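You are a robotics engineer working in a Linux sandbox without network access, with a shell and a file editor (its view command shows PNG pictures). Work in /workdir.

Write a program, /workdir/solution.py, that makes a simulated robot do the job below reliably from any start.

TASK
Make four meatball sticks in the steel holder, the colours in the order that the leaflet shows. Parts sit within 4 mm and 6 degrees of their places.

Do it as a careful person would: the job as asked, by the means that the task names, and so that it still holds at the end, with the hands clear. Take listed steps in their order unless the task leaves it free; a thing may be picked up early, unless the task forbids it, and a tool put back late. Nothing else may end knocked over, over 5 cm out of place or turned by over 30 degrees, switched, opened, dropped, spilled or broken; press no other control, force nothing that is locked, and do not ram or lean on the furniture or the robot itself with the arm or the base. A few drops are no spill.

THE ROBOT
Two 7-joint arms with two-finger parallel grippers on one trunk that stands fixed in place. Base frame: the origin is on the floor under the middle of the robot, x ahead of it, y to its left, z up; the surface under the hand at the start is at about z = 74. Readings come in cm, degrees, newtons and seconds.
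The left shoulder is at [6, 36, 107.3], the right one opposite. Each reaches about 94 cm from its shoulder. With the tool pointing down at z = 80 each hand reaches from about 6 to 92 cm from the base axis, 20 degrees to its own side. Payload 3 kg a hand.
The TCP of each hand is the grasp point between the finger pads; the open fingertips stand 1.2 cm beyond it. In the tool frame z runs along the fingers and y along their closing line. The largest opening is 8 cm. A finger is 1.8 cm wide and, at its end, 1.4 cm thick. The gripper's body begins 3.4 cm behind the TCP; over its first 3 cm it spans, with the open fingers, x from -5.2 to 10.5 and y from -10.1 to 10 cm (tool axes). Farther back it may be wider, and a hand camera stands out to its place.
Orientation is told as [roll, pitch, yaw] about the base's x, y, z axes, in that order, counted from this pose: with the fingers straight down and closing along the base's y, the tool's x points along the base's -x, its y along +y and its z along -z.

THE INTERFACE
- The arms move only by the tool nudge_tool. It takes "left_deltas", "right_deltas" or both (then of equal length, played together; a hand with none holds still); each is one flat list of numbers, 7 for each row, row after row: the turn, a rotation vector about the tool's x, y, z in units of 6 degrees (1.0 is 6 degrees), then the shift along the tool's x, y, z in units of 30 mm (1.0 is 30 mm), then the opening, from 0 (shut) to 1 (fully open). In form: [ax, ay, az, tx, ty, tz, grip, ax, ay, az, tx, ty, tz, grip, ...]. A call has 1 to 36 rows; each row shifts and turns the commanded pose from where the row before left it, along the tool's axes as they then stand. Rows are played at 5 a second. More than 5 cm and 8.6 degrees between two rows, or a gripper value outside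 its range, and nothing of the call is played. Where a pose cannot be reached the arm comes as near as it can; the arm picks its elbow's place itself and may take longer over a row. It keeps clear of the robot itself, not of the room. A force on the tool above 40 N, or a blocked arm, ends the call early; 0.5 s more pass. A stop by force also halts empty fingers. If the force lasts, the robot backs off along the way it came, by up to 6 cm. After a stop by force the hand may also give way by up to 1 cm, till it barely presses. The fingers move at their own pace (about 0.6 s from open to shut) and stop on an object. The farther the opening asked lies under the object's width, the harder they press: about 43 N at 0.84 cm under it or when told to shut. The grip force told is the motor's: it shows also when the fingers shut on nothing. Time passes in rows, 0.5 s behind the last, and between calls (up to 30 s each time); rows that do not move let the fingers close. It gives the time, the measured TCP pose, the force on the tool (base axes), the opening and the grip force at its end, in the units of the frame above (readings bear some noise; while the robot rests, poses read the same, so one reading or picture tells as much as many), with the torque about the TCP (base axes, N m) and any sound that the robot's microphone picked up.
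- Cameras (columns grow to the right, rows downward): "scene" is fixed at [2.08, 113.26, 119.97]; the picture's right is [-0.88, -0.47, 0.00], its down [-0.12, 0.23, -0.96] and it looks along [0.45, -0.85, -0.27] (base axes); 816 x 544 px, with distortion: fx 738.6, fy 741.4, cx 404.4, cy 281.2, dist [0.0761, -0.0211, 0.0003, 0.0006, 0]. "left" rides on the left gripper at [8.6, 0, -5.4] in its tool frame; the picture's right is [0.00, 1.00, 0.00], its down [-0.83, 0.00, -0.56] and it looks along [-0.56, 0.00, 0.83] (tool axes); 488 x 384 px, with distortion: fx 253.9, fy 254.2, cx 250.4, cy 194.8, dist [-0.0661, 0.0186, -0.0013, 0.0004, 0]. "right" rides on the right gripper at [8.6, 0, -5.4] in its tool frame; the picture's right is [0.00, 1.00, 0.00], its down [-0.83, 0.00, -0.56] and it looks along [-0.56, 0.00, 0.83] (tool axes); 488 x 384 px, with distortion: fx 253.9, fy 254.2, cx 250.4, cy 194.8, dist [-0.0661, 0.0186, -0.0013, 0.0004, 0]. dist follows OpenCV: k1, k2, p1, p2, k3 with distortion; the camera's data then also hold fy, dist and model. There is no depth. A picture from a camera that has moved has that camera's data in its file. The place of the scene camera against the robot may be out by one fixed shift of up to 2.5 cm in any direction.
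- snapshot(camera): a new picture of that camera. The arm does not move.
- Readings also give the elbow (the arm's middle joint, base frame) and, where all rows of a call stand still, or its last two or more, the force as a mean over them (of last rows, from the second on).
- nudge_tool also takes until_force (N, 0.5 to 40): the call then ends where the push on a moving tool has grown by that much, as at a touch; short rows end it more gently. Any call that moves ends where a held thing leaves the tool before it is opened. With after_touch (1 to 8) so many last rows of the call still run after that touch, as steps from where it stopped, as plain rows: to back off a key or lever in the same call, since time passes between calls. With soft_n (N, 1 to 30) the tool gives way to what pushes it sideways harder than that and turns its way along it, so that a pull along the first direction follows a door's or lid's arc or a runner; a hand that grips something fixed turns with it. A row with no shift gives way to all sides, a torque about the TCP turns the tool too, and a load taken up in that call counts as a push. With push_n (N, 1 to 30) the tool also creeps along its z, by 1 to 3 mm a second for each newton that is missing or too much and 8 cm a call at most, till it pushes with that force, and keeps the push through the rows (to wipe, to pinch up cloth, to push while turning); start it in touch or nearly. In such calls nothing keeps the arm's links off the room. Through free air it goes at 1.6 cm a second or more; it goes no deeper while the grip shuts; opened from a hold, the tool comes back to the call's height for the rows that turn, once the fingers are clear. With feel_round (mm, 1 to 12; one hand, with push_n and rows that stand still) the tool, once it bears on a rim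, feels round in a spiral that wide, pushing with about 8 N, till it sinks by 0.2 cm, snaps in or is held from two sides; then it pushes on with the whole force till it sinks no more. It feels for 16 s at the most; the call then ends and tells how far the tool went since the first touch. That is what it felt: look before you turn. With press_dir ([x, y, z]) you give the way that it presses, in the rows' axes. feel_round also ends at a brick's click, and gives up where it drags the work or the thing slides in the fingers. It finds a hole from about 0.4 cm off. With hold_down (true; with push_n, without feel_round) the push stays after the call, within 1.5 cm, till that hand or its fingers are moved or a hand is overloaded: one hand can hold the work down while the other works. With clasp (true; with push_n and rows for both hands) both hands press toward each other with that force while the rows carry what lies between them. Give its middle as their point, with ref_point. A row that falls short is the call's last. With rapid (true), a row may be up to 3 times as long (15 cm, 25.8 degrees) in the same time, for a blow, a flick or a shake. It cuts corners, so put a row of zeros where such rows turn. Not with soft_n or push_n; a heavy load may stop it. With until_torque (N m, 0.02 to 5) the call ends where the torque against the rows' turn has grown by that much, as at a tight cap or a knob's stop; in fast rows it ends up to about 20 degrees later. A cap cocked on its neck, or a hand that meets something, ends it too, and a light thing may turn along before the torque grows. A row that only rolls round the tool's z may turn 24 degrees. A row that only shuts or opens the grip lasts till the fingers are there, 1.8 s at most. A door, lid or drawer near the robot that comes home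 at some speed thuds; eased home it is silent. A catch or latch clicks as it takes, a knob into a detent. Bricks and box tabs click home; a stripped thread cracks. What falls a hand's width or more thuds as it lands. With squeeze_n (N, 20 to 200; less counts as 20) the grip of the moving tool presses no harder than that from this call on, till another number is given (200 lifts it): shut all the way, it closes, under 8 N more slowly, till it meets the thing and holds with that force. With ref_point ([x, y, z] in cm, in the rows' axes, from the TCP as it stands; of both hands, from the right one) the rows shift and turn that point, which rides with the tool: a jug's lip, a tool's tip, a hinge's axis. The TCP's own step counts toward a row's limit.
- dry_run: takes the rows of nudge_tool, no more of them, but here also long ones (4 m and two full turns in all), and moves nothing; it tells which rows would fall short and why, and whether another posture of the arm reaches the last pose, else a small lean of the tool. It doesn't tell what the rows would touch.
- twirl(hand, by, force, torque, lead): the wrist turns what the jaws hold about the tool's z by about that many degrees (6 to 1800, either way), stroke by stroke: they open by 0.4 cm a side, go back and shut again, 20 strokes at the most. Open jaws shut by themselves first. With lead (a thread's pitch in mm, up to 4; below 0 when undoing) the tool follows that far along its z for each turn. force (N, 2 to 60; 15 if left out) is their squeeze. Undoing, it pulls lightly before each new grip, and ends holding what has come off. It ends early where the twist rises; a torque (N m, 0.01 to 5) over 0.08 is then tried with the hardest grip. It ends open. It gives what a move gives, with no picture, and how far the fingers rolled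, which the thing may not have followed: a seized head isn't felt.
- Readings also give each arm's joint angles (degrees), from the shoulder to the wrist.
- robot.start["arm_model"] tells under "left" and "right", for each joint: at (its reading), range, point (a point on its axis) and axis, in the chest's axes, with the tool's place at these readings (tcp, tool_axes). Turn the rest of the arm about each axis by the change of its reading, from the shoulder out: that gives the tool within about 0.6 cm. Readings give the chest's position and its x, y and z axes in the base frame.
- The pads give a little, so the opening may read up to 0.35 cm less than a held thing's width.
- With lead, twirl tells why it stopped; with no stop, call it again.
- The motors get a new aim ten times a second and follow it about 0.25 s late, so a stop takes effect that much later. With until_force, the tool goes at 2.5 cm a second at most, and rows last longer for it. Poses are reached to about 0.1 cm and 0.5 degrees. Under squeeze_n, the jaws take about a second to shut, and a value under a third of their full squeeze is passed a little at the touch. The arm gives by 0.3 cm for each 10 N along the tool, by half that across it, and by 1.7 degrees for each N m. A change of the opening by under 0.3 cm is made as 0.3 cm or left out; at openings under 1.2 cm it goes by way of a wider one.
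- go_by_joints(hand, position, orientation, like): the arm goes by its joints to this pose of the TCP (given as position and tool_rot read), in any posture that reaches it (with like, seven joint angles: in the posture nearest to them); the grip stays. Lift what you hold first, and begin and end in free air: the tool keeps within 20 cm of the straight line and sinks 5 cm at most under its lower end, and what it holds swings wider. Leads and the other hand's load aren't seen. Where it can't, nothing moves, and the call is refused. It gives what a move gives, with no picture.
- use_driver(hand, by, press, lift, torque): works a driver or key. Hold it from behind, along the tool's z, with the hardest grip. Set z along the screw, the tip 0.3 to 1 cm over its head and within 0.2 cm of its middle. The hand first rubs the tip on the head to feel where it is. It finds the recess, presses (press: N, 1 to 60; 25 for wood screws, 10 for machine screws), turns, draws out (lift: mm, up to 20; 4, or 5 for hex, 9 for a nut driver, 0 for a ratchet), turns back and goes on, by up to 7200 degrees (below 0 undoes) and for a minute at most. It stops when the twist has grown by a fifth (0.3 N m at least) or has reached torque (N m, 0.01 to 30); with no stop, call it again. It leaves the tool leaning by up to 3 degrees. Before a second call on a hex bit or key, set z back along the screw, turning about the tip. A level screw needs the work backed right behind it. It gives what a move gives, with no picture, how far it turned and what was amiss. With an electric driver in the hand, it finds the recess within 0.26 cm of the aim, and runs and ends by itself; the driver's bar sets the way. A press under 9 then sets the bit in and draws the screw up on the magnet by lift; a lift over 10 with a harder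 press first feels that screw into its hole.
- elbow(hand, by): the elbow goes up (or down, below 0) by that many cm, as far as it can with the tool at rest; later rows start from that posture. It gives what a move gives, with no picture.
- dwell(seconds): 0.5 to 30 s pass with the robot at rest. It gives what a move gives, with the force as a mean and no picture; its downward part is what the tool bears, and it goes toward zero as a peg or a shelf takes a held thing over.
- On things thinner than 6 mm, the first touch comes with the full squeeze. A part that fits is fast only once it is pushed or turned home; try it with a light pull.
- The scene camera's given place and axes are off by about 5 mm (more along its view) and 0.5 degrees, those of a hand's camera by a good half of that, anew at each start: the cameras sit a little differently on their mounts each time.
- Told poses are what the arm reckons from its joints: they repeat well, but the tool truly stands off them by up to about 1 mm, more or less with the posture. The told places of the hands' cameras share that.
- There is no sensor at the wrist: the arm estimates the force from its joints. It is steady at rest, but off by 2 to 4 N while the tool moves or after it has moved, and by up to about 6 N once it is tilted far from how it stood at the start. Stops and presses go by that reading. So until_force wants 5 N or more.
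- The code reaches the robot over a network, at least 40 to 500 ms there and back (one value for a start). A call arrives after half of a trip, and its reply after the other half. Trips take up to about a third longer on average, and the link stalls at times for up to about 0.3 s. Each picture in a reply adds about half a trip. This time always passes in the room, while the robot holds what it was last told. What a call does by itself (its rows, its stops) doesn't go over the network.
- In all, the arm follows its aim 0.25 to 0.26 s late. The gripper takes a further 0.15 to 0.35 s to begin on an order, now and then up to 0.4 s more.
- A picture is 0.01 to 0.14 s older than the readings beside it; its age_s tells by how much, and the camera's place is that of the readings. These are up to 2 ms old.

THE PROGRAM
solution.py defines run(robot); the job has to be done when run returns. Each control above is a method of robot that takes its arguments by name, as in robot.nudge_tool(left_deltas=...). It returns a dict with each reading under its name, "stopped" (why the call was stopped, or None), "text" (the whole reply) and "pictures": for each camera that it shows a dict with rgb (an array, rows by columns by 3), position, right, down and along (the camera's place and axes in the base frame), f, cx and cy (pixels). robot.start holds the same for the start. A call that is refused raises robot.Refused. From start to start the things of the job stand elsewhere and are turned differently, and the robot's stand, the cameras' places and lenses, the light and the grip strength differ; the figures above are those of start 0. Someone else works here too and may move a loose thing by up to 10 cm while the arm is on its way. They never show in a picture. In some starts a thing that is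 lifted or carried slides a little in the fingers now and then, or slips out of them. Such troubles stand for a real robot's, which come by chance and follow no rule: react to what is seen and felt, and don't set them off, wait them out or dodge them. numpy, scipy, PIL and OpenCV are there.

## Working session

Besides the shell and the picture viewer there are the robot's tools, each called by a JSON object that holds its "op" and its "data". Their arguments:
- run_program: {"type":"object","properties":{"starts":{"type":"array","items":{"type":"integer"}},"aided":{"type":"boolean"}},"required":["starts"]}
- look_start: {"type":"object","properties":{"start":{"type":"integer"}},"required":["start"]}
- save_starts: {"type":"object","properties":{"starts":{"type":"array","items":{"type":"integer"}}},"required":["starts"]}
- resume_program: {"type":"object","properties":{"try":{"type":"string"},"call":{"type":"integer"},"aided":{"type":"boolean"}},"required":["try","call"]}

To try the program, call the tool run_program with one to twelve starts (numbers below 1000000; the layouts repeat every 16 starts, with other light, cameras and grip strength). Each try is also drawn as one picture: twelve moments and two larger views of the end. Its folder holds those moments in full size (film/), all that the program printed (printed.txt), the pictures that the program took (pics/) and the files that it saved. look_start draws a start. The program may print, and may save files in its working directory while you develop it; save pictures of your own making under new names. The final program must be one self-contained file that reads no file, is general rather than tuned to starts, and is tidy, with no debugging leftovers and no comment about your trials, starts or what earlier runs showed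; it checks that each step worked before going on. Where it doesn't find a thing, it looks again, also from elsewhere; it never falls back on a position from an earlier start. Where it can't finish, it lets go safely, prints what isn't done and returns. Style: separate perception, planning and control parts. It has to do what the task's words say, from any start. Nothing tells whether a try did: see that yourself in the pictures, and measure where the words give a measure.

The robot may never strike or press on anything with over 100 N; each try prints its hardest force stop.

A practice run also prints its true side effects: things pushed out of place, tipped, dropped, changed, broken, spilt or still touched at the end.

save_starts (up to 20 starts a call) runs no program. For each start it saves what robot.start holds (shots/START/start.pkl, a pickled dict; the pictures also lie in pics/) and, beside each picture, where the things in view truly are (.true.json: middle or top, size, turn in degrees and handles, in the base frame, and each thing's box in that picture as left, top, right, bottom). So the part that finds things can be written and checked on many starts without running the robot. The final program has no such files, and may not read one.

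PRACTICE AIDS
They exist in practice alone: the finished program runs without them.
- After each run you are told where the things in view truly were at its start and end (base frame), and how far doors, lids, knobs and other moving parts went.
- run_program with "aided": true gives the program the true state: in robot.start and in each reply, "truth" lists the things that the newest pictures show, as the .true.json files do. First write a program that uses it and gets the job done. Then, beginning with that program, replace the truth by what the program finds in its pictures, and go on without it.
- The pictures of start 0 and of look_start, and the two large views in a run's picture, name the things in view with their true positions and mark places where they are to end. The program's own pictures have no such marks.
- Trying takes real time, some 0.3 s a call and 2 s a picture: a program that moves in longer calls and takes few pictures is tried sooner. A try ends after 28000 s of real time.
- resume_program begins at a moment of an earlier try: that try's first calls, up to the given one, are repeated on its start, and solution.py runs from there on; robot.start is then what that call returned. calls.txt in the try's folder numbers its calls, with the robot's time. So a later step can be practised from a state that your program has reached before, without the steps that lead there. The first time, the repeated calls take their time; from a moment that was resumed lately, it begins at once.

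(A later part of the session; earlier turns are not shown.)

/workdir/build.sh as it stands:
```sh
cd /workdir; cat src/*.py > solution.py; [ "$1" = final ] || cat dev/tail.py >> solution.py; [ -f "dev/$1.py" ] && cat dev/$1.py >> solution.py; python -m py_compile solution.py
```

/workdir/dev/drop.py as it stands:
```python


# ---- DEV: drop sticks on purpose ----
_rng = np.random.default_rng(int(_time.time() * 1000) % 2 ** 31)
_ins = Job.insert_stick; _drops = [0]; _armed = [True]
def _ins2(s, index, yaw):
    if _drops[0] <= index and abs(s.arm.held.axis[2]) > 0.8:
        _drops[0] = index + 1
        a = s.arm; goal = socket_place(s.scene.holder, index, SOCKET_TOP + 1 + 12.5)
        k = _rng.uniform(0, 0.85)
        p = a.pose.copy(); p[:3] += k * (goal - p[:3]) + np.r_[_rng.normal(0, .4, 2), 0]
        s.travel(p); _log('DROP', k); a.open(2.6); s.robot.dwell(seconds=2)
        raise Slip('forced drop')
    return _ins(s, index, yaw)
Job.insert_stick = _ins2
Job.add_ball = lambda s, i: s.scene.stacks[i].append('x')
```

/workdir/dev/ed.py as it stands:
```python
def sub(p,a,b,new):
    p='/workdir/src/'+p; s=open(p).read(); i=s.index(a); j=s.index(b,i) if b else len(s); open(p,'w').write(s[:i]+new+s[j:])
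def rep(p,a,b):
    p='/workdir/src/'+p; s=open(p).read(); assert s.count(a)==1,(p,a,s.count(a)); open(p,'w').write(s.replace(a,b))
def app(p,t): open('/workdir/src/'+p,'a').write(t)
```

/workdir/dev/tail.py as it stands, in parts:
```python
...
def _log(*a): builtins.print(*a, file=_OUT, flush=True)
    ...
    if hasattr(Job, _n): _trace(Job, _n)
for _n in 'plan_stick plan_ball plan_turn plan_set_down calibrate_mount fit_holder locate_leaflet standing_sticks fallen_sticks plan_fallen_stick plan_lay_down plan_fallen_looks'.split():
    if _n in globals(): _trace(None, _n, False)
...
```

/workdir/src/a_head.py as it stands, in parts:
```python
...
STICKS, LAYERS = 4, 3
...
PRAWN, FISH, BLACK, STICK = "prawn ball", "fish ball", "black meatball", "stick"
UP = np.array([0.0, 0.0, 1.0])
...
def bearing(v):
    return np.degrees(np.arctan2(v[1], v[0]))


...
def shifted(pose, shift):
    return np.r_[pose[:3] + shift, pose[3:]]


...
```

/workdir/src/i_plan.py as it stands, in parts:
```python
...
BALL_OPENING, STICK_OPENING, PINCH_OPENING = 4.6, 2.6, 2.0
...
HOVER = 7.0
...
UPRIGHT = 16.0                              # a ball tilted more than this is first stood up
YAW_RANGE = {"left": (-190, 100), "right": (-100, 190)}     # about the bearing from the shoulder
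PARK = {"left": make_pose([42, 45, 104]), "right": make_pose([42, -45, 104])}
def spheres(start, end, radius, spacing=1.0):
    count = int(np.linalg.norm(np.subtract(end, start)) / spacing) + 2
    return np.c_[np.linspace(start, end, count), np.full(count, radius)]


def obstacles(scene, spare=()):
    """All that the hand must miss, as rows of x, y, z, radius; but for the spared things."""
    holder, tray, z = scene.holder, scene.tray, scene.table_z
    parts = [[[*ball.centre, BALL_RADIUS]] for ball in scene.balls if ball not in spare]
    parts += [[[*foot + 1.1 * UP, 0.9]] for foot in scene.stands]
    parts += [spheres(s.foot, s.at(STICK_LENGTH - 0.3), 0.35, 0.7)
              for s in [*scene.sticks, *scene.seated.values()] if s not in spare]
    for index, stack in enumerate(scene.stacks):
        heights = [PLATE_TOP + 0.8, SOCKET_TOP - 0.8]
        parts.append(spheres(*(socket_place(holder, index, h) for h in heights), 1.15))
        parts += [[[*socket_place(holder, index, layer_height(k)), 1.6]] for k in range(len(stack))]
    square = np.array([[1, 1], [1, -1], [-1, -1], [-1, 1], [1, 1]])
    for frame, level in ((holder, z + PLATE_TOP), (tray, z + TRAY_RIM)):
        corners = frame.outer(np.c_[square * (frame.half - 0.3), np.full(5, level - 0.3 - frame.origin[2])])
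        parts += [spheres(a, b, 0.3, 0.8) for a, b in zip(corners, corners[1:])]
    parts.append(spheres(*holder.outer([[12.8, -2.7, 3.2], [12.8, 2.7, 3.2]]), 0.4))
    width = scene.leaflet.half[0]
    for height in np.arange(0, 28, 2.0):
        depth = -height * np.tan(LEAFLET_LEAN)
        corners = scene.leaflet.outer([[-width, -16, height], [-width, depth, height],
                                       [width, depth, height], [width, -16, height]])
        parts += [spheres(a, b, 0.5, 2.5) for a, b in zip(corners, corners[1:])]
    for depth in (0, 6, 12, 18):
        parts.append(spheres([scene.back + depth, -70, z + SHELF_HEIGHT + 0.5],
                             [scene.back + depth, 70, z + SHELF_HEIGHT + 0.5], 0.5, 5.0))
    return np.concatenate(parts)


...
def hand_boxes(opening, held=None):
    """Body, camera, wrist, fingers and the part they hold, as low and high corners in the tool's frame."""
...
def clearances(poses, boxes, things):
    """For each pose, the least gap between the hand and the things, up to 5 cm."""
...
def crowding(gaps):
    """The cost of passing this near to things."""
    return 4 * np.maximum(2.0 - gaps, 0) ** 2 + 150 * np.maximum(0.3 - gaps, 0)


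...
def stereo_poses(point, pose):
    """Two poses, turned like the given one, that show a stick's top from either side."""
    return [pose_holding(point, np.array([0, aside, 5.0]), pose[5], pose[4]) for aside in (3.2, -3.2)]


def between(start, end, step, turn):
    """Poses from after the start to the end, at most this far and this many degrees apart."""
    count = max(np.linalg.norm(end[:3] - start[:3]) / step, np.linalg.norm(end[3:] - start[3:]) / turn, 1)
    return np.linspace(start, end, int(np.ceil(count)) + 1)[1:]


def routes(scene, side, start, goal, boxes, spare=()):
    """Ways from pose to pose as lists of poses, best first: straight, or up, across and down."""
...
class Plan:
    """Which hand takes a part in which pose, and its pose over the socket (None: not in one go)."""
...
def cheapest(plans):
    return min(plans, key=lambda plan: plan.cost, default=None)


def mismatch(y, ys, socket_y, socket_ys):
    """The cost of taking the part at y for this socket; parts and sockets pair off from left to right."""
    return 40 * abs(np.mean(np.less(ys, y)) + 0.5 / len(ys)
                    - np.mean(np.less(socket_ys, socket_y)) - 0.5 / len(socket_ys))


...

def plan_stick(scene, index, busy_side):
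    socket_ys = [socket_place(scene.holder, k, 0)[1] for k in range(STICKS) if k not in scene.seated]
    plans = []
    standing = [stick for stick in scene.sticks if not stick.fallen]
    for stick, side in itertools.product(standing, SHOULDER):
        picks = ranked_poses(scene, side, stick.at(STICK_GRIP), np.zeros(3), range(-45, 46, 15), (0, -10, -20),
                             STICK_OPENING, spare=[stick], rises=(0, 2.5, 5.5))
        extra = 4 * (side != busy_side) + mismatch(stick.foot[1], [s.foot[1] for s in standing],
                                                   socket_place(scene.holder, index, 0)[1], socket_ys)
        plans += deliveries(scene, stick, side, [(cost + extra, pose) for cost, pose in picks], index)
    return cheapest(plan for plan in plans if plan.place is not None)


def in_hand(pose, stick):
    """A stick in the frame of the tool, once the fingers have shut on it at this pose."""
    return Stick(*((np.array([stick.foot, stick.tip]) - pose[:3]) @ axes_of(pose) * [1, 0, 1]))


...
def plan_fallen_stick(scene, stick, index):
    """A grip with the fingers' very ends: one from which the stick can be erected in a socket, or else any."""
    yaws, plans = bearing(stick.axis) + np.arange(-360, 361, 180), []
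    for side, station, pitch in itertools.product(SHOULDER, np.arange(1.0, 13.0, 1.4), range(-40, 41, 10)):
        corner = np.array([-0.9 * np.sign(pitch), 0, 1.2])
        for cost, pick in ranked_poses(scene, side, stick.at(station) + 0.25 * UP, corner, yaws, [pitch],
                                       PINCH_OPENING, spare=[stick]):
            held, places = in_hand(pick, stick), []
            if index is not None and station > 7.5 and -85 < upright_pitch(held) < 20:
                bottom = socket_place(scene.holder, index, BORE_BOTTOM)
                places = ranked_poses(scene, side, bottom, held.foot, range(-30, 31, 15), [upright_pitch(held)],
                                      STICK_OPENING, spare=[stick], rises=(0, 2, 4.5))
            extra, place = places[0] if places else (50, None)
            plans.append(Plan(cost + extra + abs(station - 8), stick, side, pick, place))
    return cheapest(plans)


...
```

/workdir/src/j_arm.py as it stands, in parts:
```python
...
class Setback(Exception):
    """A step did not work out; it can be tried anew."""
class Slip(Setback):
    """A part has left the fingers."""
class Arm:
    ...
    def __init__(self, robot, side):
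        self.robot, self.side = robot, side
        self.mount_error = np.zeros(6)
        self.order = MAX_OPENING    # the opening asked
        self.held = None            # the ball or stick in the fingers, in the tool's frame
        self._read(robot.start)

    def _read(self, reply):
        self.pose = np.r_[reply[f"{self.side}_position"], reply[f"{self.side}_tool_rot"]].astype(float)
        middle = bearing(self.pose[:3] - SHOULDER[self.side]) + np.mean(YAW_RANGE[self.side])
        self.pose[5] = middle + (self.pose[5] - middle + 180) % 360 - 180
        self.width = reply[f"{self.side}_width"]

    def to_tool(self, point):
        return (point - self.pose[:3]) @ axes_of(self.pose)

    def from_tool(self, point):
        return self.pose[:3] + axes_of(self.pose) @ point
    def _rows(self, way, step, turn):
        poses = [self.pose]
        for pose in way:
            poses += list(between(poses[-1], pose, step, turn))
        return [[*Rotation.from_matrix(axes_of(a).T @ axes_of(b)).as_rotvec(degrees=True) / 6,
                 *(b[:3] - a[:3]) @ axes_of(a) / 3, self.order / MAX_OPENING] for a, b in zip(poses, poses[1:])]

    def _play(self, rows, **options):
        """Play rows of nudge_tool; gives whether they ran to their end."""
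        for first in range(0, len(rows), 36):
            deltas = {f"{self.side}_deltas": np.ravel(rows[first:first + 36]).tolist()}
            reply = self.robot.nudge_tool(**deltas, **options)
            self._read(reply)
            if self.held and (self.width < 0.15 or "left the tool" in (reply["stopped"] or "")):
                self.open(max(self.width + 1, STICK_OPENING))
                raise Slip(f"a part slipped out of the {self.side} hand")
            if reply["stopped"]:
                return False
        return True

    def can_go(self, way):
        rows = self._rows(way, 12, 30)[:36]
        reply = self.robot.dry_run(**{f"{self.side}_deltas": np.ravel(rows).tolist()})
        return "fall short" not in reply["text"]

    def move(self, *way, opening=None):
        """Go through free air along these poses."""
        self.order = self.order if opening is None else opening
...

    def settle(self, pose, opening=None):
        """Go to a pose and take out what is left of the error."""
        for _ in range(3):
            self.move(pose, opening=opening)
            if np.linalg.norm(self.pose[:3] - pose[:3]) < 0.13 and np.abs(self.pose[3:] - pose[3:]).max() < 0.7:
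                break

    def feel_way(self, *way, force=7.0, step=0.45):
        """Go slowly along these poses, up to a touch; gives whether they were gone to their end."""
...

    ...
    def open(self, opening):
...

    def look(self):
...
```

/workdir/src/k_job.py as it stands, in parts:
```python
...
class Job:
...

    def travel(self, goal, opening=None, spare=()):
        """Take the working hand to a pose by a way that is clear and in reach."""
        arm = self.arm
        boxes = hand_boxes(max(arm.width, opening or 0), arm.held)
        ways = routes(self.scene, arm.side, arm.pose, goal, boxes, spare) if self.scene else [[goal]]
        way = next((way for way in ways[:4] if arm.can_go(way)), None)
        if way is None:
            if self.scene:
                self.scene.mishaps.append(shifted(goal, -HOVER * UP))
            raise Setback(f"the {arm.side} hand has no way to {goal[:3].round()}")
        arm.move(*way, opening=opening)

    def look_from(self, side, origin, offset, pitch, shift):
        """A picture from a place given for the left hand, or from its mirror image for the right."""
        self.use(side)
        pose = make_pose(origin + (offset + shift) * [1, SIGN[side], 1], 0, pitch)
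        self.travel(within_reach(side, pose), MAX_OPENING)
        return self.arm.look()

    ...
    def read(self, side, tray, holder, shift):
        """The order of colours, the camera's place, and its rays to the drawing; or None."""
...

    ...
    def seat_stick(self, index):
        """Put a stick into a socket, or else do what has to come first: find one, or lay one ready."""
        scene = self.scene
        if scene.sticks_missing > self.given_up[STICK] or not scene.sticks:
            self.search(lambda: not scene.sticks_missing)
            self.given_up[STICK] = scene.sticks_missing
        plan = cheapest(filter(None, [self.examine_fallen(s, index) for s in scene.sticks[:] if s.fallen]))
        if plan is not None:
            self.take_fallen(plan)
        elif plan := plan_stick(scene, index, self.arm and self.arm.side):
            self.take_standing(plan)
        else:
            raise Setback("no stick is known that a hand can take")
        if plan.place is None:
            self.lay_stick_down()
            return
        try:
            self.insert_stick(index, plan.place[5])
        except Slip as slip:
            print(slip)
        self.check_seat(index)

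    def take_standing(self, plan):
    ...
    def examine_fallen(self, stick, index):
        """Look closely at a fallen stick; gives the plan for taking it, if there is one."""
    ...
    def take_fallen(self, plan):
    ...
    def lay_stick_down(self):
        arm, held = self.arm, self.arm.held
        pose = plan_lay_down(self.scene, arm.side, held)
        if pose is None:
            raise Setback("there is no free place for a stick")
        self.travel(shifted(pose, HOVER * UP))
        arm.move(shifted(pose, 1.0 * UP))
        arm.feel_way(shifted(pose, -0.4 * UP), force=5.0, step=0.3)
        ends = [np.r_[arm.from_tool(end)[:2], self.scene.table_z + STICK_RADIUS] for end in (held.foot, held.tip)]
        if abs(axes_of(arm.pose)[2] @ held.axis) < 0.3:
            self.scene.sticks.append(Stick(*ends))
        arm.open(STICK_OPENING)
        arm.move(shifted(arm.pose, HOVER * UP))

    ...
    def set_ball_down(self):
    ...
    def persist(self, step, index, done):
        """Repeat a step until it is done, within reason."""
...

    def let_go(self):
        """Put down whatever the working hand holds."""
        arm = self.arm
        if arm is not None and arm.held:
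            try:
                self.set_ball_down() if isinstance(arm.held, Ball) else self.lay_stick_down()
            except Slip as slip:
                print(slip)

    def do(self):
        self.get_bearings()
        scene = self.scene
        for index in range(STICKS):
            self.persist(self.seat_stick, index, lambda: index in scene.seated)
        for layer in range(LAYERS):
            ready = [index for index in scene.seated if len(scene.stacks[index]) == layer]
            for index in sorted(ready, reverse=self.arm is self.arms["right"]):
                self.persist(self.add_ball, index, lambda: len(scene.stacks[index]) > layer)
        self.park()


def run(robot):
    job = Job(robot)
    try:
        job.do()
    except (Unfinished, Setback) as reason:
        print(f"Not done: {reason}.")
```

{"op": "run_program", "data": {"starts": [3,2,11,12], "aided": true}}

```text
start 3: the program ran to its end; ended at 434 s after 382 calls; force stops 0; side effects: none; picture: runs/011_start3/film.png
truly, at the start (base frame, cm): bamboo stick middle [71.9, 14.3, 81.9], turned -90.0 degrees; bamboo stick middle [71.9, 8.3, 81.9], turned -90.0 degrees; bamboo stick middle [71.5, 2.3, 81.9], turned -90.0 degrees; bamboo stick middle [71.4, -4.2, 81.9], turned -90.0 degrees; pierced black meatball middle [54.4, -21.4, 76.1], turned 83.0 degrees; pierced fish ball middle [62.2, -20.0, 76.1], turned -156.0 degrees; pierced prawn ball middle [39.5, 14.9, 75.2], turned -68.0 degrees; pierced black meatball middle [45.4, 31.6, 75.2], turned -50.0 degrees; pierced fish ball middle [80.7, 38.6, 75.2], turned 155.0 degrees; pierced prawn ball middle [61.6, 33.0, 76.1], turned -130.0 degrees; pierced black meatball middle [54.0, -15.5, 76.1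], turned -15.0 degrees; pierced prawn ball middle [66.5, -31.0, 75.2], turned -32.0 degrees; pierced prawn ball middle [48.2, 16.1, 75.2], turned 162.0 degrees; pierced black meatball middle [82.0, -27.9, 75.2], turned 158.0 degrees; pierced fish ball middle [69.0, 42.0, 75.2], turned -149.0 degrees; pierced fish ball middle [71.1, -10.3, 76.1], turned 12.0 degrees
truly, at the end (base frame, cm): bamboo stick middle [60.7, 14.6, 83.3], turned -67.0 degrees; bamboo stick middle [60.5, 8.2, 83.3], turned -157.0 degrees; bamboo stick middle [60.9, 1.7, 83.3], turned 67.0 degrees; bamboo stick middle [60.8, -4.7, 83.3], turned -22.0 degrees; pierced black meatball middle [54.4, -21.4, 76.1], turned 83.0 degrees; pierced fish ball middle [62.2, -20.0, 76.1], turned -156.0 degrees; pierced prawn ball middle [39.5, 14.9, 75.2], turned -68.0 degrees; pierced black meatball middle [45.4, 31.6, 75.2], turned -50.0 degrees; pierced fish ball middle [80.7, 38.6, 75.2], turned 155.0 degrees; pierced black meatball middle [54.0, -15.5, 76.1], turned -15.0 degrees; pierced prawn ball middle [66.5, -31.0, 75.2], turned -32.0 degrees; pierced prawn ball middle [48.2, 16.1, 75.2], turned 162.0 degrees; pierced black meatball middle [82.0, -27.9, 75.2], turned 158.0 degrees; pierced fish ball middle [71.1, -10.3, 76.1], turned 12.0 degrees
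forced drop
a stick does not stand in its socket
forced drop
a stick does not stand in its socket
the fingers did not get hold of a part
forced drop
a stick does not stand in its socket
forced drop
a stick does not stand in its socket

start 2: the program ran to its end; ended at 485 s after 372 calls; force stops 0; side effects: none; picture: runs/011_start2/film.png
truly, at the start (base frame, cm): bamboo stick middle [81.9, 14.3, 81.9], turned -90.0 degrees; bamboo stick middle [81.9, 8.3, 81.9], turned -90.0 degrees; bamboo stick middle [81.5, 2.3, 81.9], turned -90.0 degrees; bamboo stick middle [81.4, -4.3, 81.9], turned -90.0 degrees; pierced black meatball middle [66.7, -22.5, 76.1], turned -90.0 degrees; pierced fish ball middle [90.5, -26.6, 75.2], turned 5.0 degrees; pierced prawn ball middle [51.5, 16.4, 75.2], turned -124.0 degrees; pierced black meatball middle [67.8, 41.9, 75.2], turned -177.0 degrees; pierced fish ball middle [80.1, 29.6, 76.1], turned -31.0 degrees; pierced prawn ball middle [74.2, 32.5, 76.1], turned -90.0 degrees; pierced black meatball middle [67.5, -17.8, 76.1], turned 66.0 degrees; pierced prawn ball middle [82.6, -23.8, 76.1], turned 128.0 degrees; pierced prawn ball middle [67.9, 22.7, 76.1], turned -147.0 degrees; pierced black meatball middle [77.3, -19.4, 76.1], turned 77.0 degrees; pierced fish ball middle [83.6, 36.3, 76.1], turned -175.0 degrees; pierced fish ball middle [77.7, -31.7, 75.2], turned 100.0 degrees
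truly, at the end (base frame, cm): bamboo stick middle [70.5, 14.8, 83.3], turned -157.0 degrees; bamboo stick middle [70.8, 8.1, 83.3], turned -113.0 degrees; bamboo stick middle [70.7, 1.8, 83.3], turned 113.0 degrees; bamboo stick middle [70.9, -4.7, 83.3], turned -157.0 degrees; pierced black meatball middle [66.7, -22.5, 76.1], turned -90.0 degrees; pierced fish ball middle [90.5, -26.6, 75.2], turned 5.0 degrees; pierced prawn ball middle [51.5, 16.4, 75.2], turned -124.0 degrees; pierced black meatball middle [67.8, 41.9, 75.2], turned -177.0 degrees; pierced fish ball middle [80.1, 29.6, 76.1], turned -31.0 degrees; pierced prawn ball middle [74.2, 32.5, 76.1], turned -90.0 degrees; pierced black meatball middle [67.5, -17.8, 76.1], turned 66.0 degrees; pierced prawn ball middle [82.6, -23.8, 76.1], turned 128.0 degrees; pierced prawn ball middle [67.9, 22.7, 76.1], turned -147.0 degrees; pierced black meatball middle [77.3, -19.4, 76.1], turned 77.0 degrees; pierced fish ball middle [83.6, 36.3, 76.1], turned -175.0 degrees; pierced fish ball middle [77.7, -31.7, 75.2], turned 100.0 degrees
forced drop
a stick does not stand in its socket
forced drop
a stick does not stand in its socket
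forced drop
a stick does not stand in its socket
forced drop
a stick does not stand in its socket

start 11: the program ran to its end; ended at 504 s after 389 calls; force stops 1, the hardest at 40 N; side effects: none; picture: runs/011_start11/film.png
truly, at the start (base frame, cm): bamboo stick middle [77.0, -5.7, 81.9], turned -90.0 degrees; bamboo stick middle [77.0, -11.7, 81.9], turned -90.0 degrees; bamboo stick middle [76.4, -17.7, 81.9], turned -90.0 degrees; bamboo stick middle [76.4, -24.2, 81.9], turned -90.0 degrees; pierced black meatball middle [58.1, -37.2, 76.2], turned 140.0 degrees; pierced fish ball middle [80.3, -23.9, 76.1], turned 171.0 degrees; pierced prawn ball middle [48.8, -3.6, 75.2], turned 166.0 degrees; pierced black meatball middle [59.3, 11.4, 76.1], turned -47.0 degrees; pierced fish ball middle [75.3, 22.5, 75.2], turned -134.0 degrees; pierced prawn ball middle [66.6, 11.8, 76.1], turned -149.0 degrees; pierced black meatball middle [62.7, -36.3, 76.1], turned 88.0 degrees; pierced prawn ball middle [72.2, -51.3, 75.2], turned 40.0 degrees; pierced prawn ball middle [68.3, 2.3, 76.1], turned -40.0 degrees; pierced black meatball middle [74.8, -35.7, 76.1], turned 89.0 degrees; pierced fish ball middle [71.8, -11.7, 76.1], turned -93.0 degrees; pierced fish ball middle [78.6, -40.6, 76.1], turned 159.0 degrees
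truly, at the end (base frame, cm): bamboo stick middle [65.5, -5.2, 83.3], turned -118.0 degrees; bamboo stick middle [65.7, -11.7, 83.3], turned -113.0 degrees; bamboo stick middle [65.5, -18.2, 83.3], turned 21.0 degrees; bamboo stick middle [65.5, -24.8, 83.3], turned -66.0 degrees; pierced black meatball middle [58.1, -37.2, 76.1], turned 141.0 degrees; pierced fish ball middle [80.3, -24.0, 76.1], turned 171.0 degrees; pierced prawn ball middle [48.8, -3.6, 75.2], turned 166.0 degrees; pierced black meatball middle [59.3, 11.4, 76.1], turned -47.0 degrees; pierced fish ball middle [75.3, 22.5, 75.2], turned -134.0 degrees; pierced prawn ball middle [66.6, 11.8, 76.1], turned -149.0 degrees; pierced black meatball middle [62.7, -36.3, 76.1], turned 88.0 degrees; pierced prawn ball middle [72.2, -51.3, 75.2], turned 40.0 degrees; pierced prawn ball middle [68.3, 2.3, 76.1], turned -40.0 degrees; pierced black meatball middle [74.8, -35.7, 76.1], turned 89.0 degrees; pierced fish ball middle [71.9, -11.7, 76.1], turned -94.0 degrees; pierced fish ball middle [78.6, -40.6, 76.1], turned 159.0 degrees
forced drop
a stick does not stand in its socket
the left hand has no way to [66. -2. 95.]
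forced drop
a stick does not stand in its socket
a part slipped out of the right hand
forced drop
a stick does not stand in its socket
forced drop
a stick does not stand in its socket

start 12: the program ran to its end; ended at 498 s after 374 calls; force stops 1, the hardest at 40 N; side effects: none; picture: runs/011_start12/film.png
truly, at the start (base frame, cm): bamboo stick middle [72.0, -0.7, 81.9], turned -90.0 degrees; bamboo stick middle [72.0, -6.7, 81.9], turned -90.0 degrees; bamboo stick middle [71.4, -12.7, 81.9], turned -90.0 degrees; bamboo stick middle [71.4, -19.2, 81.9], turned -90.0 degrees; pierced black meatball middle [53.3, -37.4, 76.1], turned 35.0 degrees; pierced fish ball middle [64.1, -46.3, 75.2], turned 176.0 degrees; pierced prawn ball middle [46.0, 5.5, 75.2], turned 177.0 degrees; pierced black meatball middle [51.9, 28.2, 75.2], turned 160.0 degrees; pierced fish ball middle [81.6, 17.4, 75.2], turned -158.0 degrees; pierced prawn ball middle [63.7, 21.3, 76.1], turned 101.0 degrees; pierced black meatball middle [56.7, -30.0, 76.1], turned -90.0 degrees; pierced prawn ball middle [73.2, -26.7, 76.1], turned 21.0 degrees; pierced prawn ball middle [59.3, 12.4, 76.1], turned -73.0 degrees; pierced black meatball middle [66.9, -32.9, 76.1], turned -50.0 degrees; pierced fish ball middle [72.2, 9.5, 76.1], turned -59.0 degrees; pierced fish ball middle [82.2, -41.1, 75.2], turned -159.0 degrees
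truly, at the end (base frame, cm): bamboo stick middle [60.7, -0.2, 83.3], turned -66.0 degrees; bamboo stick middle [60.5, -6.7, 83.3], turned 113.0 degrees; bamboo stick middle [60.7, -13.2, 83.3], turned 157.0 degrees; bamboo stick middle [60.6, -19.8, 83.3], turned 23.0 degrees; pierced black meatball middle [53.3, -37.4, 76.1], turned 35.0 degrees; pierced fish ball middle [64.1, -46.3, 75.2], turned 176.0 degrees; pierced prawn ball middle [46.0, 5.5, 75.2], turned 177.0 degrees; pierced black meatball middle [51.9, 28.2, 75.2], turned 160.0 degrees; pierced fish ball middle [81.6, 17.4, 75.2], turned -158.0 degrees; pierced prawn ball middle [63.7, 21.3, 76.1], turned 101.0 degrees; pierced black meatball middle [56.7, -30.0, 76.1], turned -90.0 degrees; pierced prawn ball middle [73.2, -26.7, 76.1], turned 21.0 degrees; pierced prawn ball middle [59.3, 12.4, 76.1], turned -73.0 degrees; pierced black meatball middle [66.9, -32.9, 76.1], turned -50.0 degrees; pierced fish ball middle [72.2, 9.5, 76.1], turned -59.0 degrees; pierced fish ball middle [82.2, -41.1, 75.2], turned -159.0 degrees
forced drop
a stick does not stand in its socket
forced drop
a stick does not stand in its socket
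forced drop
a stick does not stand in its socket
forced drop
a stick does not stand in its socket
```

```bash
cd /workdir
for s in 3 2 11 12; do echo == $s; grep -h "FINAL" runs/011_start$s/out.txt | grep -o "('stick', \[[^]]*\], [0-9]*)" | tr '\n' ' '; echo; grep -h "= measure_fallen\|= plan_fallen_stick\|plan_lay_down\|DRY\|above 40\|40 N" runs/011_start$s/out.txt | sed 's/(.*V[0-9]*), S[^)]*)//; s/Plan(\([0-9]*\) S[^ ].*\] \(left\|right\)/Plan(\1 \2/; s/Plan(\([0-9]*\) S\[ .*\] \(left\|right\)/Plan(\1 \2/' | cut -c1-420; done
```

```text
== 3
('stick', [60.7, 14.6, 83.3], 2) ('stick', [60.5, 8.2, 83.3], 2) ('stick', [60.9, 1.7, 83.3], 2) ('stick', [60.8, -4.7, 83.3], 1) 
    = measure_fallen  -> (S[68.14 14.99 79.19]>[80.52 11.02 74.01], True)
    = plan_fallen_stick  -> Plan(59 left pick [ 69.02  14.71  80.27   0.     0.   -17.8 ] place None)
    = plan_lay_down  -> [ 39.75   6.02  76.43   0.   -15.   -90.  ]
    = measure_fallen  -> (S[39.88  7.04 74.18]>[39.88 -6.96 74.16], True)
    = plan_fallen_stick  -> Plan(16 left pick [ 39.88  -1.04  75.92   0.    40.   -90.  ] place [-50.08   0.  ])
    = measure_fallen  -> (S[69.53 14.07 74.98]>[80.27  5.1  75.44], True)
    = plan_fallen_stick  -> Plan(102 left pick [ 74.93   9.56  76.88   0.   -20.   -39.86] place None)
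    = measure_fallen  -> (S[69.46 14.07 75.07]>[80.19  5.09 75.56], True)
    = plan_fallen_stick  -> Plan(134 left pick [ 72.37  11.63  76.65   0.     0.   -39.93] place None)
    = plan_lay_down  -> [ 39.75   3.16  75.53   0.     0.   -90.  ]
    = measure_fallen  -> (S[39.85  6.96 74.08]>[39.74 -7.03 74.09], True)
    = plan_fallen_stick  -> Plan(16 left pick [ 39.79  -0.86  75.82   0.    30.   -90.45] place [-59.94   0.  ])
    = measure_fallen  -> (S[72.53  3.19 75.02]>[58.69  3.59 77.1 ], True)
    = plan_fallen_stick  -> Plan(60 left pick [63.94  3.44 77.8   0.   10.   -1.65] place None)
    = plan_lay_down  -> [ 39.75   1.87  75.77   0.     0.   -90.  ]
    = measure_fallen  -> (S[39.67 -7.09 74.13]>[39.69  6.91 74.2 ], True)
    = plan_fallen_stick  -> Plan(16 right pick [39.68  0.73 75.91  0.   30.   89.92] place [-59.74   0.  ])
    = measure_fallen  -> (S[67.21 -5.63 76.38]>[53.35 -7.6  76.36], True)
    = plan_fallen_stick  -> Plan(23 left pick [  55.05   -7.36   78.11    0.     40.   -171.91] place [-50.1   0. ])
== 2
('stick', [70.5, 14.8, 83.3], 2) ('stick', [70.8, 8.1, 83.3], 2) ('stick', [70.7, 1.8, 83.3], 0) ('stick', [70.9, -4.7, 83.3], 2) 
    = measure_fallen  -> (S[77.28 15.88 75.08]>[87.7  25.22 75.39], True)
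    = plan_fallen_stick  -> Plan(59 left pick [ 82.7   20.73  76.81   0.   -10.    41.89] place None)
    = plan_lay_down  -> [ 49.75  -0.38  75.85   0.   -10.   -90.  ]
    = measure_fallen  -> (S[49.78  7.06 74.13]>[49.81 -6.94 74.09], True)
    = plan_fallen_stick  -> Plan(16 left pick [ 49.8   -0.76  75.85   0.    30.   -89.88] place [-60.13   0.  ])
    = measure_fallen  -> (S[75.68 10.53 75.07]>[89.55  8.66 75.5 ], True)
    = plan_fallen_stick  -> Plan(66 left pick [76.68 10.4  76.55  0.    0.   -7.69] place None)
    = plan_lay_down  -> [ 49.75   5.93  75.69   0.     0.   -90.  ]
    = measure_fallen  -> (S[49.78  7.11 74.2 ]>[49.77 -6.89 74.18], True)
    = plan_fallen_stick  -> Plan(16 left pick [ 49.78  -0.71  75.93   0.    30.   -90.04] place [-60.05   0.  ])
    = measure_fallen  -> (S[82.56  2.9  74.97]>[69.21  6.52 77.13], True)
    = plan_fallen_stick  -> Plan(68 left pick [  78.25    4.07   77.36    0.     10.   -195.17] place None)
    = plan_lay_down  -> [ 49.75   2.33  75.77   0.    20.   -90.  ]
    = measure_fallen  -> (S[49.85  7.02 74.06]>[49.85 -6.98 74.06], True)
    = plan_fallen_stick  -> Plan(16 left pick [ 49.85  -1.06  75.81   0.    40.   -89.99] place [-50.   0.])
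    = measure_fallen  -> (S[76.16 -0.6  76.6 ]>[62.63 -4.21 76.59], True)
    = plan_fallen_stick  -> Plan(22 left pick [  65.65   -3.41   78.34    0.     40.   -165.03] place [-50.04   0.  ])
== 11
('stick', [65.5, -5.2, 83.3], 2) ('stick', [65.7, -11.7, 83.3], 0) ('stick', [65.5, -18.2, 83.3], 2) ('stick', [65.5, -24.8, 83.3], 2) 
    = measure_fallen  -> (S[74.54 -6.8  74.95]>[ 64.74 -16.51  77.35], True)
    = plan_fallen_stick  -> Plan(65 left pick [  66.    -15.26   78.49    0.      0.   -135.28] place [-80.12   0.  ])
        #116 DRY left hand would fall short: row 2, 3 (row 2: joint 5, 6 at its end (1 is at the shoulder); short by 1.5 cm and 15.0 degrees; another posture of the arm reaches the last pose)
        #117 DRY left hand would fall short: row 2, 3 (row 2: joint 5, 6 at its end (1 is at the shoulder); short by 1.5 cm and 15.0 degrees; another posture of the arm reaches the last pose)
        #118 DRY left hand would fall short: row 3, 4 (row 3: joint 5, 6 at its end (1 is at the shoulder); short by 1.3 cm and 17.0 degrees; another posture of the arm reaches the last pose)
        #119 DRY left hand would fall short: row 4, 5, 6 (row 4: joint 5, 6 at its end (1 is at the shoulder); short by 2.1 cm and 27.0 degrees; another posture of the arm reaches the last pose)
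    = measure_fallen  -> (S[ 68.69 -15.07  75.06]>[ 81.3  -10.64  79.26], False)
    = plan_fallen_stick  -> Plan(66 right pick [ 80.31 -10.98  80.31   0.   -10.    19.37] place None)
    = plan_lay_down  -> [44.62 16.03 75.56  0.    5.   90.  ]
    = measure_fallen  -> (S[44.82  3.01 74.08]>[44.72 17.01 74.04], True)
    = plan_fallen_stick  -> Plan(16 right pick [44.76 10.83 75.8   0.   30.   90.42] place [-60.19   0.  ])
    = measure_fallen  -> (S[ 73.86 -18.34  76.47]>[ 60.03 -16.18  76.52], True)
    = plan_fallen_stick  -> Plan(28 right pick [ 61.73 -16.44  78.26   0.    40.   171.13] place [-49.78   0.  ])
    = measure_fallen  -> (S[ 63.2  -20.23  77.53]>[ 76.11 -25.03  75.02], False)
    = plan_fallen_stick  -> Plan(57 right pick [ 71.87 -23.45  77.29   0.     0.   159.63] place None)
    = plan_lay_down  -> [44.62  7.75 75.62  0.   10.   90.  ]
      #358 r 2  [44.53, 7.81, 75.38] [0.0, 10.1, 89.8] w 2.59 [-0.3, 0.2, 1.6] stopped in row 1 (right hand): the force on the tool passed its limit at 40 N (the readings are from after the
    = measure_fallen  -> (S[44.64  3.2  74.12]>[44.7  17.2  74.07], True)
    = plan_fallen_stick  -> Plan(16 right pick [44.68 11.02 75.83  0.   30.   89.75] place [-60.22   0.  ])
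== 12
('stick', [60.7, -0.2, 83.3], 0) ('stick', [60.5, -6.7, 83.3], 2) ('stick', [60.7, -13.2, 83.3], 0) ('stick', [60.6, -19.8, 83.3], 1) 
    = measure_fallen  -> (S[68.75 -0.59 78.83]>[81.47 -4.06 74.11], True)
    = plan_fallen_stick  -> Plan(62 left pick [ 70.08  -0.95  80.18   0.   -20.   -15.27] place None)
    = plan_lay_down  -> [ 39.75  -0.12  77.89   0.   -40.   -90.  ]
    = measure_fallen  -> (S[39.78  0.81 74.08]>[ 39.67 -13.19  74.1 ], True)
    = plan_fallen_stick  -> Plan(16 left pick [ 39.72  -7.01  75.83   0.    30.   -90.49] place [-59.95   0.  ])
    = measure_fallen  -> (S[70.45 -5.94 75.02]>[57.5  -1.36 77.73], True)
    = plan_fallen_stick  -> Plan(63 right pick [ 66.94  -4.69  77.21   0.     0.   160.51] place None)
    = plan_lay_down  -> [39.75 -9.17 75.63  0.   10.   90.  ]
    = measure_fallen  -> (S[ 39.62 -13.09  74.08]>[39.66  0.91 74.06], True)
    = plan_fallen_stick  -> Plan(16 right pick [39.64 -5.01 75.82  0.   40.   89.84] place [-50.07   0.  ])
    = measure_fallen  -> (S[ 68.97 -12.89  76.46]>[55.35 -9.7  76.5 ], True)
    = plan_fallen_stick  -> Plan(31 right pick [ 57.02 -10.09  78.24   0.    40.   166.8 ] place [-49.82   0.  ])
    = measure_fallen  -> (S[ 71.83 -20.3   75.09]>[ 58.15 -22.1   77.47], False)
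    = plan_fallen_stick  -> Plan(56 right pick [ 67.44 -20.88  77.33   0.    10.     7.49] place None)
    = plan_lay_down  -> [39.75 -3.54 75.49  0.    0.   90.  ]
      #344 r 2  [39.71, -3.56, 75.19] [0.0, 0.0, 90.3] w 2.6 [1.5, 0.6, 1.3] stopped in row 1 (right hand): the force on the tool passed its limit at 40 N (the readings are from after the
    = measure_fallen  -> (S[39.68  1.03 74.12]>[ 39.8  -12.97  74.11], True)
    = plan_fallen_stick  -> Plan(16 left pick [ 39.75  -6.79  75.85   0.    30.   -89.5 ] place [-60.04   0.  ])
```

```bash
cd /workdir; grep -h -B7 -A2 "passed its limit" runs/011_start1[12]/out.txt | cut -c1-330; grep -h -B12 -A12 "did not get hold" runs/011_start3/out.txt | cut -c1-250;  grep -h -A14 "#119 DRY" runs/011_start11/out.txt | cut -c1-250; grep -h -B8 "slipped" runs/011_start11/out.txt | cut -c1-250
```

```text
        #352 r 1  [71.81, -23.43, 76.34] [0.2, 0.2, 159.3] w 0.29 [0.5, -0.5, -0.5] 
      #353 r 3  [71.78, -23.44, 83.31] [0.2, 0.1, 159.3] w 0.32 [-1.3, -0.2, -1.5] 
  > lay_stick_down () t=444
    = plan_lay_down  -> [44.62  7.75 75.62  0.   10.   90.  ]
      #355 r 23  [44.55, 7.6, 82.66] [-0.1, 9.8, 90.4] w 0.32 [-0.5, -0.1, 0.0] 
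      #356 r 3  [44.64, 7.77, 76.66] [0.0, 10.1, 89.9] w 0.32 [-0.3, -1.1, 0.7] 
      #357 r 5 F [44.6, 7.8, 75.39] [0.0, 10.1, 89.8] w 0.32 [0.3, -0.5, 4.2] 
      #358 r 2  [44.53, 7.81, 75.38] [0.0, 10.1, 89.8] w 2.59 [-0.3, 0.2, 1.6] stopped in row 1 (right hand): the force on the tool passed its limit at 40 N (the readings are from after the
      #359 r 3  [44.58, 7.86, 82.34] [0.0, 10.0, 89.8] w 2.59 [0.7, 0.4, -0.6] 
> seat_stick (3) t=455
--
        #338 r 1  [67.47, -20.83, 76.33] [-0.1, 10.2, 7.7] w 0.3 [1.5, 1.5, 0.6] 
      #339 r 3  [67.39, -20.8, 83.35] [-0.1, 10.2, 7.8] w 0.3 [0.8, 1.0, -1.0] 
  > lay_stick_down () t=440
    = plan_lay_down  -> [39.75 -3.54 75.49  0.    0.   90.  ]
      #341 r 20  [39.8, -3.47, 82.5] [0.0, -0.1, 89.9] w 0.3 [1.3, 0.7, -0.1] 
      #342 r 3  [39.79, -3.52, 76.39] [0.0, 0.0, 89.8] w 0.3 [1.2, 1.4, 0.3] 
      #343 r 5 F [39.77, -3.56, 75.2] [0.0, 0.0, 89.8] w 0.3 [1.3, 1.7, 3.0] 
      #344 r 2  [39.71, -3.56, 75.19] [0.0, 0.0, 90.3] w 2.6 [1.5, 0.6, 1.3] stopped in row 1 (right hand): the force on the tool passed its limit at 40 N (the readings are from after the
      #345 r 3  [39.77, -3.52, 82.21] [0.0, 0.0, 90.3] w 2.6 [0.6, 1.9, 0.3] 
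> seat_stick (3) t=451
      look V176 [73.45 12.72 88.64] [('stick', [74.9, 9.6, 75.3], 88)]
      #178 l 9  [68.34, 6.64, 88.65] [-0.1, -20.0, 0.0] w 7.99 [-3.1, 1.3, 1.9] 
      look V179 [68.35  6.57 88.6 ] []
    = measure_fallen ((V176, V179), S[69.35 14.17 75.01]>[80.09  5.19 75.39]) -> (S[69.53 14.07 74.98]>[80.27  5.1  75.44], True)
    = plan_fallen_stick  -> Plan(102 S[69.53 14.07 74.98]>[80.27  5.1  75.44] left pick [ 74.93   9.56  76.88   0.   -20.   -39.86] place None)
  = examine_fallen  -> Plan(102 S[69.53 14.07 74.98]>[80.27  5.1  75.44] left pick [ 74.93   9.56  76.88   0.   -20.   -39.86] place None)
  > take_fallen (Plan(102 S[69.53 14.07 74.98]>[80.27  5.1  75.44] left pick [ 74.93   9.56  76.88   0.   -20.   -39.86] place None)) t=182
      #181 l 12  [74.93, 9.57, 83.87] [-0.1, -20.0, -39.5] w 2.4 [-1.2, -0.2, 2.3] 
      #182 l 2  [74.93, 9.56, 78.44] [-0.1, -20.1, -40.1] w 2.0 [-2.3, 1.6, 1.2] 
    > grasp ([ 74.93   9.56  75.88   0.   -20.   -39.86], 0.40) t=187
        #183 l 9 F [75.5, 9.18, 78.22] [0.4, -21.4, -40.3] w 2.0 [-3.9, 1.2, 0.1] stopped in row 7 (left hand): the arm was blocked (hand on something outside); the commanded pose is now the m
        #184 l 1  [74.86, 9.67, 80.21] [0.0, -20.0, -40.2] w 2.0 [-2.3, 0.7, 1.6] 
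!! the fingers did not get hold of a part
> let_go () t=190
> seat_stick (1) t=190
  > examine_fallen (S[69.53 14.07 74.98]>[80.27  5.1  75.44], 1) t=190
    = plan_fallen_looks  -> (left, ([ 73.61  12.65  88.71   0.   -20.     0.  ], [ 68.49   6.51  88.71   0.   -20.     0.  ]))
      #186 l 22  [73.81, 12.66, 88.82] [-0.1, -19.5, 0.1] w 7.99 [-3.1, 1.9, 3.6] 
      look V187 [73.79 12.63 88.68] [('stick', [74.9, 9.6, 75.3], 88)]
      #189 l 9  [68.39, 6.52, 88.57] [0.0, -20.1, 0.1] w 7.99 [-2.1, 1.7, 2.8] 
      look V190 [68.42  6.52 88.52] []
    = measure_fallen ((V187, V190), S[69.53 14.07 74.98]>[80.27  5.1  75.44]) -> (S[69.46 14.07 75.07]>[80.19  5.09 75.56], True)
    = plan_fallen_stick  -> Plan(134 S[69.46 14.07 75.07]>[80.19  5.09 75.56] left pick [ 72.37  11.63  76.65   0.     0.   -39.93] place None)
  = examine_fallen  -> Plan(134 S[69.46 14.07 75.07]>[80.19  5.09 75.56] left pick [ 72.37  11.63  76.65   0.     0.   -39.93] place None)
  > take_fallen (Plan(134 S[69.46 14.07 75.07]>[80.19  5.09 75.56] left pick [ 72.37  11.63  76.65   0.     0.   -39.93] place None)) t=198
        #119 DRY left hand would fall short: row 4, 5, 6 (row 4: joint 5, 6 at its end (1 is at the shoulder); short by 2.1 cm and 27.0 degrees; another posture of the arm reaches the last pose)
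!! the left hand has no way to [66. -2. 95.]
> let_go () t=150
> seat_stick (1) t=150
  = plan_stick  -> Plan(7 S[ 76.78 -12.06  74.88]>[ 77.4  -11.47  88.86] right pick [ 77.33 -11.54  87.36   0.     0.     0.  ] place [0. 0.])
  > take_standing (Plan(7 S[ 76.78 -12.06  74.88]>[ 77.4  -11.47  88.86] right pick [ 77.33 -11.54  87.36   0.     0.     0.  ] place [0. 0.])) t=150
      #121 l 19  [41.91, 44.85, 104.14] [0.3, 0.0, 0.0] w 2.59 [-0.7, 0.1, -1.0] 
    > measure_stick  t=156
        #123 r 16  [77.42, -14.86, 92.21] [0.0, 0.2, -0.3] w 2.56 [0.7, 0.6, -0.2] 
        look V124 [ 77.39 -14.85  92.19] [('stick', [77.0, -11.7, 81.9], 3), ('stick', [76.4, -17.7, 81.9], 3)]
        #125 r 3  [77.31, -8.3, 92.39] [-0.3, -0.3, 0.2] w 2.56 [-0.8, 0.1, 0.2] 
        look V126 [77.25 -8.33 92.35] [('stick', [77.0, -11.7, 81.9], 3)]
    = measure_stick  -> (S[ 76.59 -12.12  74.89]>[ 77.26 -11.49  88.86], V126)
      #127 r 2  [77.15, -11.5, 90.51] [0.3, 0.0, 0.3] w 2.56 [0.6, 1.3, -0.5] 
    > grasp ([ 77.19 -11.56  87.37   0.     0.     0.  ], 0.40) t=163
        look V215 [ 76.3  -20.92  92.45] [('stick', [76.4, -17.7, 81.9], 4), ('stick', [76.4, -24.3, 81.9], 4), ('fish', [80.3, -23.9, 76.1], 1)]
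    = measure_stick  -> (S[ 76.71 -18.12  74.88]>[ 76.13 -17.47  88.85], V215)
      #216 r 2  [76.21, -17.6, 90.53] [0.1, 0.2, -0.3] w 2.59 [-0.6, -0.2, 0.7] 
    > grasp ([ 76.19 -17.54  87.35   0.     0.     0.  ], 0.40) t=281
        #217 r 8 F [76.14, -17.44, 87.34] [0.0, 0.2, -0.2] w 2.59 [0.6, 0.6, 0.2] 
        #218 r 1  [76.18, -17.48, 87.36] [-0.4, 0.1, 0.2] w 0.36 [0.2, -1.9, -0.1] 
      #219 r 3  [76.09, -17.34, 93.18] [-0.1, 0.0, 0.2] w 0.0 [0.0, 0.9, -0.5] stopped in row 3 (right hand): the held thing left the tool; the commanded pose is now the measured one
      #220 r 2  [76.1, -17.35, 93.2] [0.0, 0.1, 0.2] w 2.59 [0.2, 1.0, -0.6] 
!! a part slipped out of the right hand
```

```bash
cd /workdir; python - <<'E'
exec(open('/workdir/dev/ed.py').read())
p='i_plan.py'
rep(p,"parts += [[[*foot + 1.1 * UP, 0.9]] for foot in scene.stands]","parts += [spheres(foot + 0.6 * UP, foot + 1.3 * UP, 1.0) for foot in scene.stands]")
sub(p,'def plan_stick(','    socket_ys','''def plan_standing_stick(scene, index, busy_side):
''')
rep(p,'''            held, places = in_hand(pick, stick), []
''','''            held, places = in_hand(pick, stick), []
            cost += crowding(clearances([shifted(pick, -0.45 * UP)], hand_boxes(PINCH_OPENING), things)[0])
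''')
rep(p,'''    yaws, plans = bearing(stick.axis) + np.arange(-360, 361, 180), []
''','''    yaws, things, plans = bearing(stick.axis) + np.arange(-360, 361, 180), obstacles(scene, [stick]), []
''')
rep(p,'''plans.append(Plan(cost + extra + abs(station - 8), stick, side, pick, place))''','''plans.append(Plan(cost + extra + abs(station - 8) - URGENCY, stick, side, pick, place))''')
rep(p,'''YAW_RANGE = {''','''URGENCY = 85.0                              # so much cost is accepted to take a fallen stick first
YAW_RANGE = {''')
rep(p,'''    return min(plans, key=lambda plan: plan.cost, default=None)''','''    return min(filter(None, plans), key=lambda plan: plan.cost, default=None)''')

p='j_arm.py'
rep(p,'''        self._read(robot.start)

''','''        self.first_posture = list(robot.start[f"{side}_joint angles"])
        self._read(robot.start)

''')
sub(p,'''        self.width = reply[f"{self.side}_width"]''','    def to_tool','''        self.width = reply[f"{self.side}_width"]
        if self.held and (self.width < 0.15 or "left the tool" in (reply["stopped"] or "")):
            self.open(max(self.width + 1, STICK_OPENING))
            raise Slip(f"a part slipped out of the {self.side} hand")

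''')
sub(p,'''            if self.held and (self.width < 0.15 or "left the tool" in (reply["stopped"] or "")):
                self.open''','''            if reply["stopped"]:''','')
rep(p,'''    def settle(''','''    def unwind(self, *way):
        """Follow a way into the open as well as the joints allow, then park in the arm's first posture."""
        if not self._play(self._rows(way, 3.0, 8.0)):
            raise Setback(f"the {self.side} hand did not get through")
        place, turn = PARK[self.side].reshape(2, 3).tolist()
        try:
            self._read(self.robot.go_by_joints(hand=self.side, position=place, orientation=turn,
                                               like=self.first_posture))
        except self.robot.Refused as refusal:
            raise Setback(f"the {self.side} arm cannot change its posture") from refusal

    def settle(''')

p='k_job.py'
sub(p,'    def travel(','    def look_from','''    def ways_to(self, goal, opening=None):
        arm = self.arm
        boxes = hand_boxes(max(arm.width, opening or 0), arm.held)
        return routes(self.scene, arm.side, arm.pose, goal, boxes) if self.scene else [[goal]]

    def travel(self, goal, opening=None):
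        """Take the working hand to a pose by a way that is clear and in reach."""
        arm = self.arm
        for second_try in (False, True):
            way = next((way for way in self.ways_to(goal, opening)[:4] if arm.can_go(way)), None)
            if way is not None:
                return arm.move(*way, opening=opening)
            exits = self.ways_to(np.r_[PARK[arm.side][:3] + 6 * UP, arm.pose[3:]])
            if second_try or not exits:
                break
            arm.unwind(*exits[0])
        if self.scene:
            self.scene.mishaps.append(shifted(goal, -HOVER * UP))
        raise Setback(f"the {arm.side} hand has no way to {goal[:3].round()}")

''')
sub(p,'        plan = cheapest(filter(None, [self.examine_fallen','        if plan.place is None:','''        plans = [self.examine_fallen(stick, index) for stick in list(scene.sticks) if stick.fallen]
        plan = cheapest([*plans, plan_standing_stick(scene, index, self.arm and self.arm.side)])
        if plan is None:
            raise Setback("no stick is known that a hand can take")
        if plan.part.fallen:
            self.take_fallen(plan)
        else:
            self.take_standing(plan)
''')
rep(p,'''        arm.move(shifted(pose, 1.0 * UP))
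        arm.feel_way(shifted(pose, -0.4 * UP), force=5.0, step=0.3)
''','''        arm.move(shifted(pose, 1.0 * UP))
        if not arm.feel_way(pose, force=5.0, step=0.3):
            arm.move(shifted(arm.pose, 0.25 * UP))
''')
sub(p,'    def let_go',None,'''    def let_go(self):
        """Put down whatever the working hand holds: on a free place, or else right where it is."""
        arm = self.arm
        for last_try in (False, False, False, True):
            try:
                if arm is None or not arm.held:
                    return
                if last_try:
                    above = arm.pose
                    arm.feel_way(np.r_[above[:2], self.scene.table_z + 2.0, above[3:]], force=5.0)
                    arm.move(shifted(arm.pose, 0.25 * UP))
                    arm.open(BALL_OPENING)
                    arm.move(above)
                elif isinstance(arm.held, Ball):
                    self.set_ball_down()
                else:
                    self.lay_stick_down()
            except Setback as setback:
                print(setback)

    def build(self):
        scene = self.scene
        for index in range(STICKS):
            self.persist(self.seat_stick, index, lambda: index in scene.seated)
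        for layer in range(LAYERS):
            ready = [index for index in scene.seated if len(scene.stacks[index]) == layer]
            for index in sorted(ready, reverse=self.arm is self.arms["right"]):
                self.persist(self.add_ball, index, lambda: len(scene.stacks[index]) > layer)

    def shortfalls(self):
        """What is not done, in words; sockets count from the red end."""
        if self.scene is None:
            return ["no stick is made"]
        lacking = [[STICK] * (index not in self.scene.seated) + wanted[len(self.scene.stacks[index]):]
                   for index, wanted in enumerate(self.order)]
        return [f"socket {index + 1} lacks: {', '.join(parts)}" for index, parts in enumerate(lacking) if parts]


def run(robot):
    job = Job(robot)
    for steps in ([job.get_bearings, job.build], [job.let_go, job.park]):
        try:
            for step in steps:
                step()
        except (Unfinished, Setback, robot.Refused) as reason:
            print(reason)
    shortfalls = job.shortfalls()
    print("Not done: " + "; ".join(shortfalls) if shortfalls else "Done: four meatball sticks stand in the holder.")
''')
E
sed -i "s/'plan_stick /'plan_standing_stick /" dev/tail.py
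cat > dev/dropb.py <<'E'


# ---- DEV: drop balls on purpose ----
_rng = np.random.default_rng(int(_time.time() * 1000) % 2 ** 31)
_thr = Job.thread_ball; _dropped = set()
def _thr2(s, index, place):
    key = (index, len(s.scene.stacks[index]))
    if key not in _dropped:
        _dropped.add(key)
        a = s.arm; goal = stereo_poses(place[:3], place)[_rng.integers(2)]
        way = s.ways_to(goal)[0]; P = np.concatenate([between(x, y, 1, 5) for x, y in zip([a.pose] + way, way)])
        k = _rng.uniform(0, 1.4); p = P[min(int(k * len(P)), len(P) - 1)].copy()
        if k > 1: p[1] = place[1] + (p[1] - place[1]) * _rng.uniform(0, 1)
        s.travel(p); a.open(3.6); s.robot.dwell(seconds=3); v = a.look()
        _log('DROP', k, p, [(t['name'].split()[1], t['centre'], t['tilt']) for t in _S['truth'] if 'ball' in t['name'] and t['tilt'] % 180 > 5])
        raise Slip('drop')
    return _thr(s, index, place)
Job.thread_ball = _thr2
def print(*a): _log('!!', *a); str(a[0]).startswith(('Not', 'Done')) and builtins.print(*a)
E
sh build.sh
```

```text
(no output)
```

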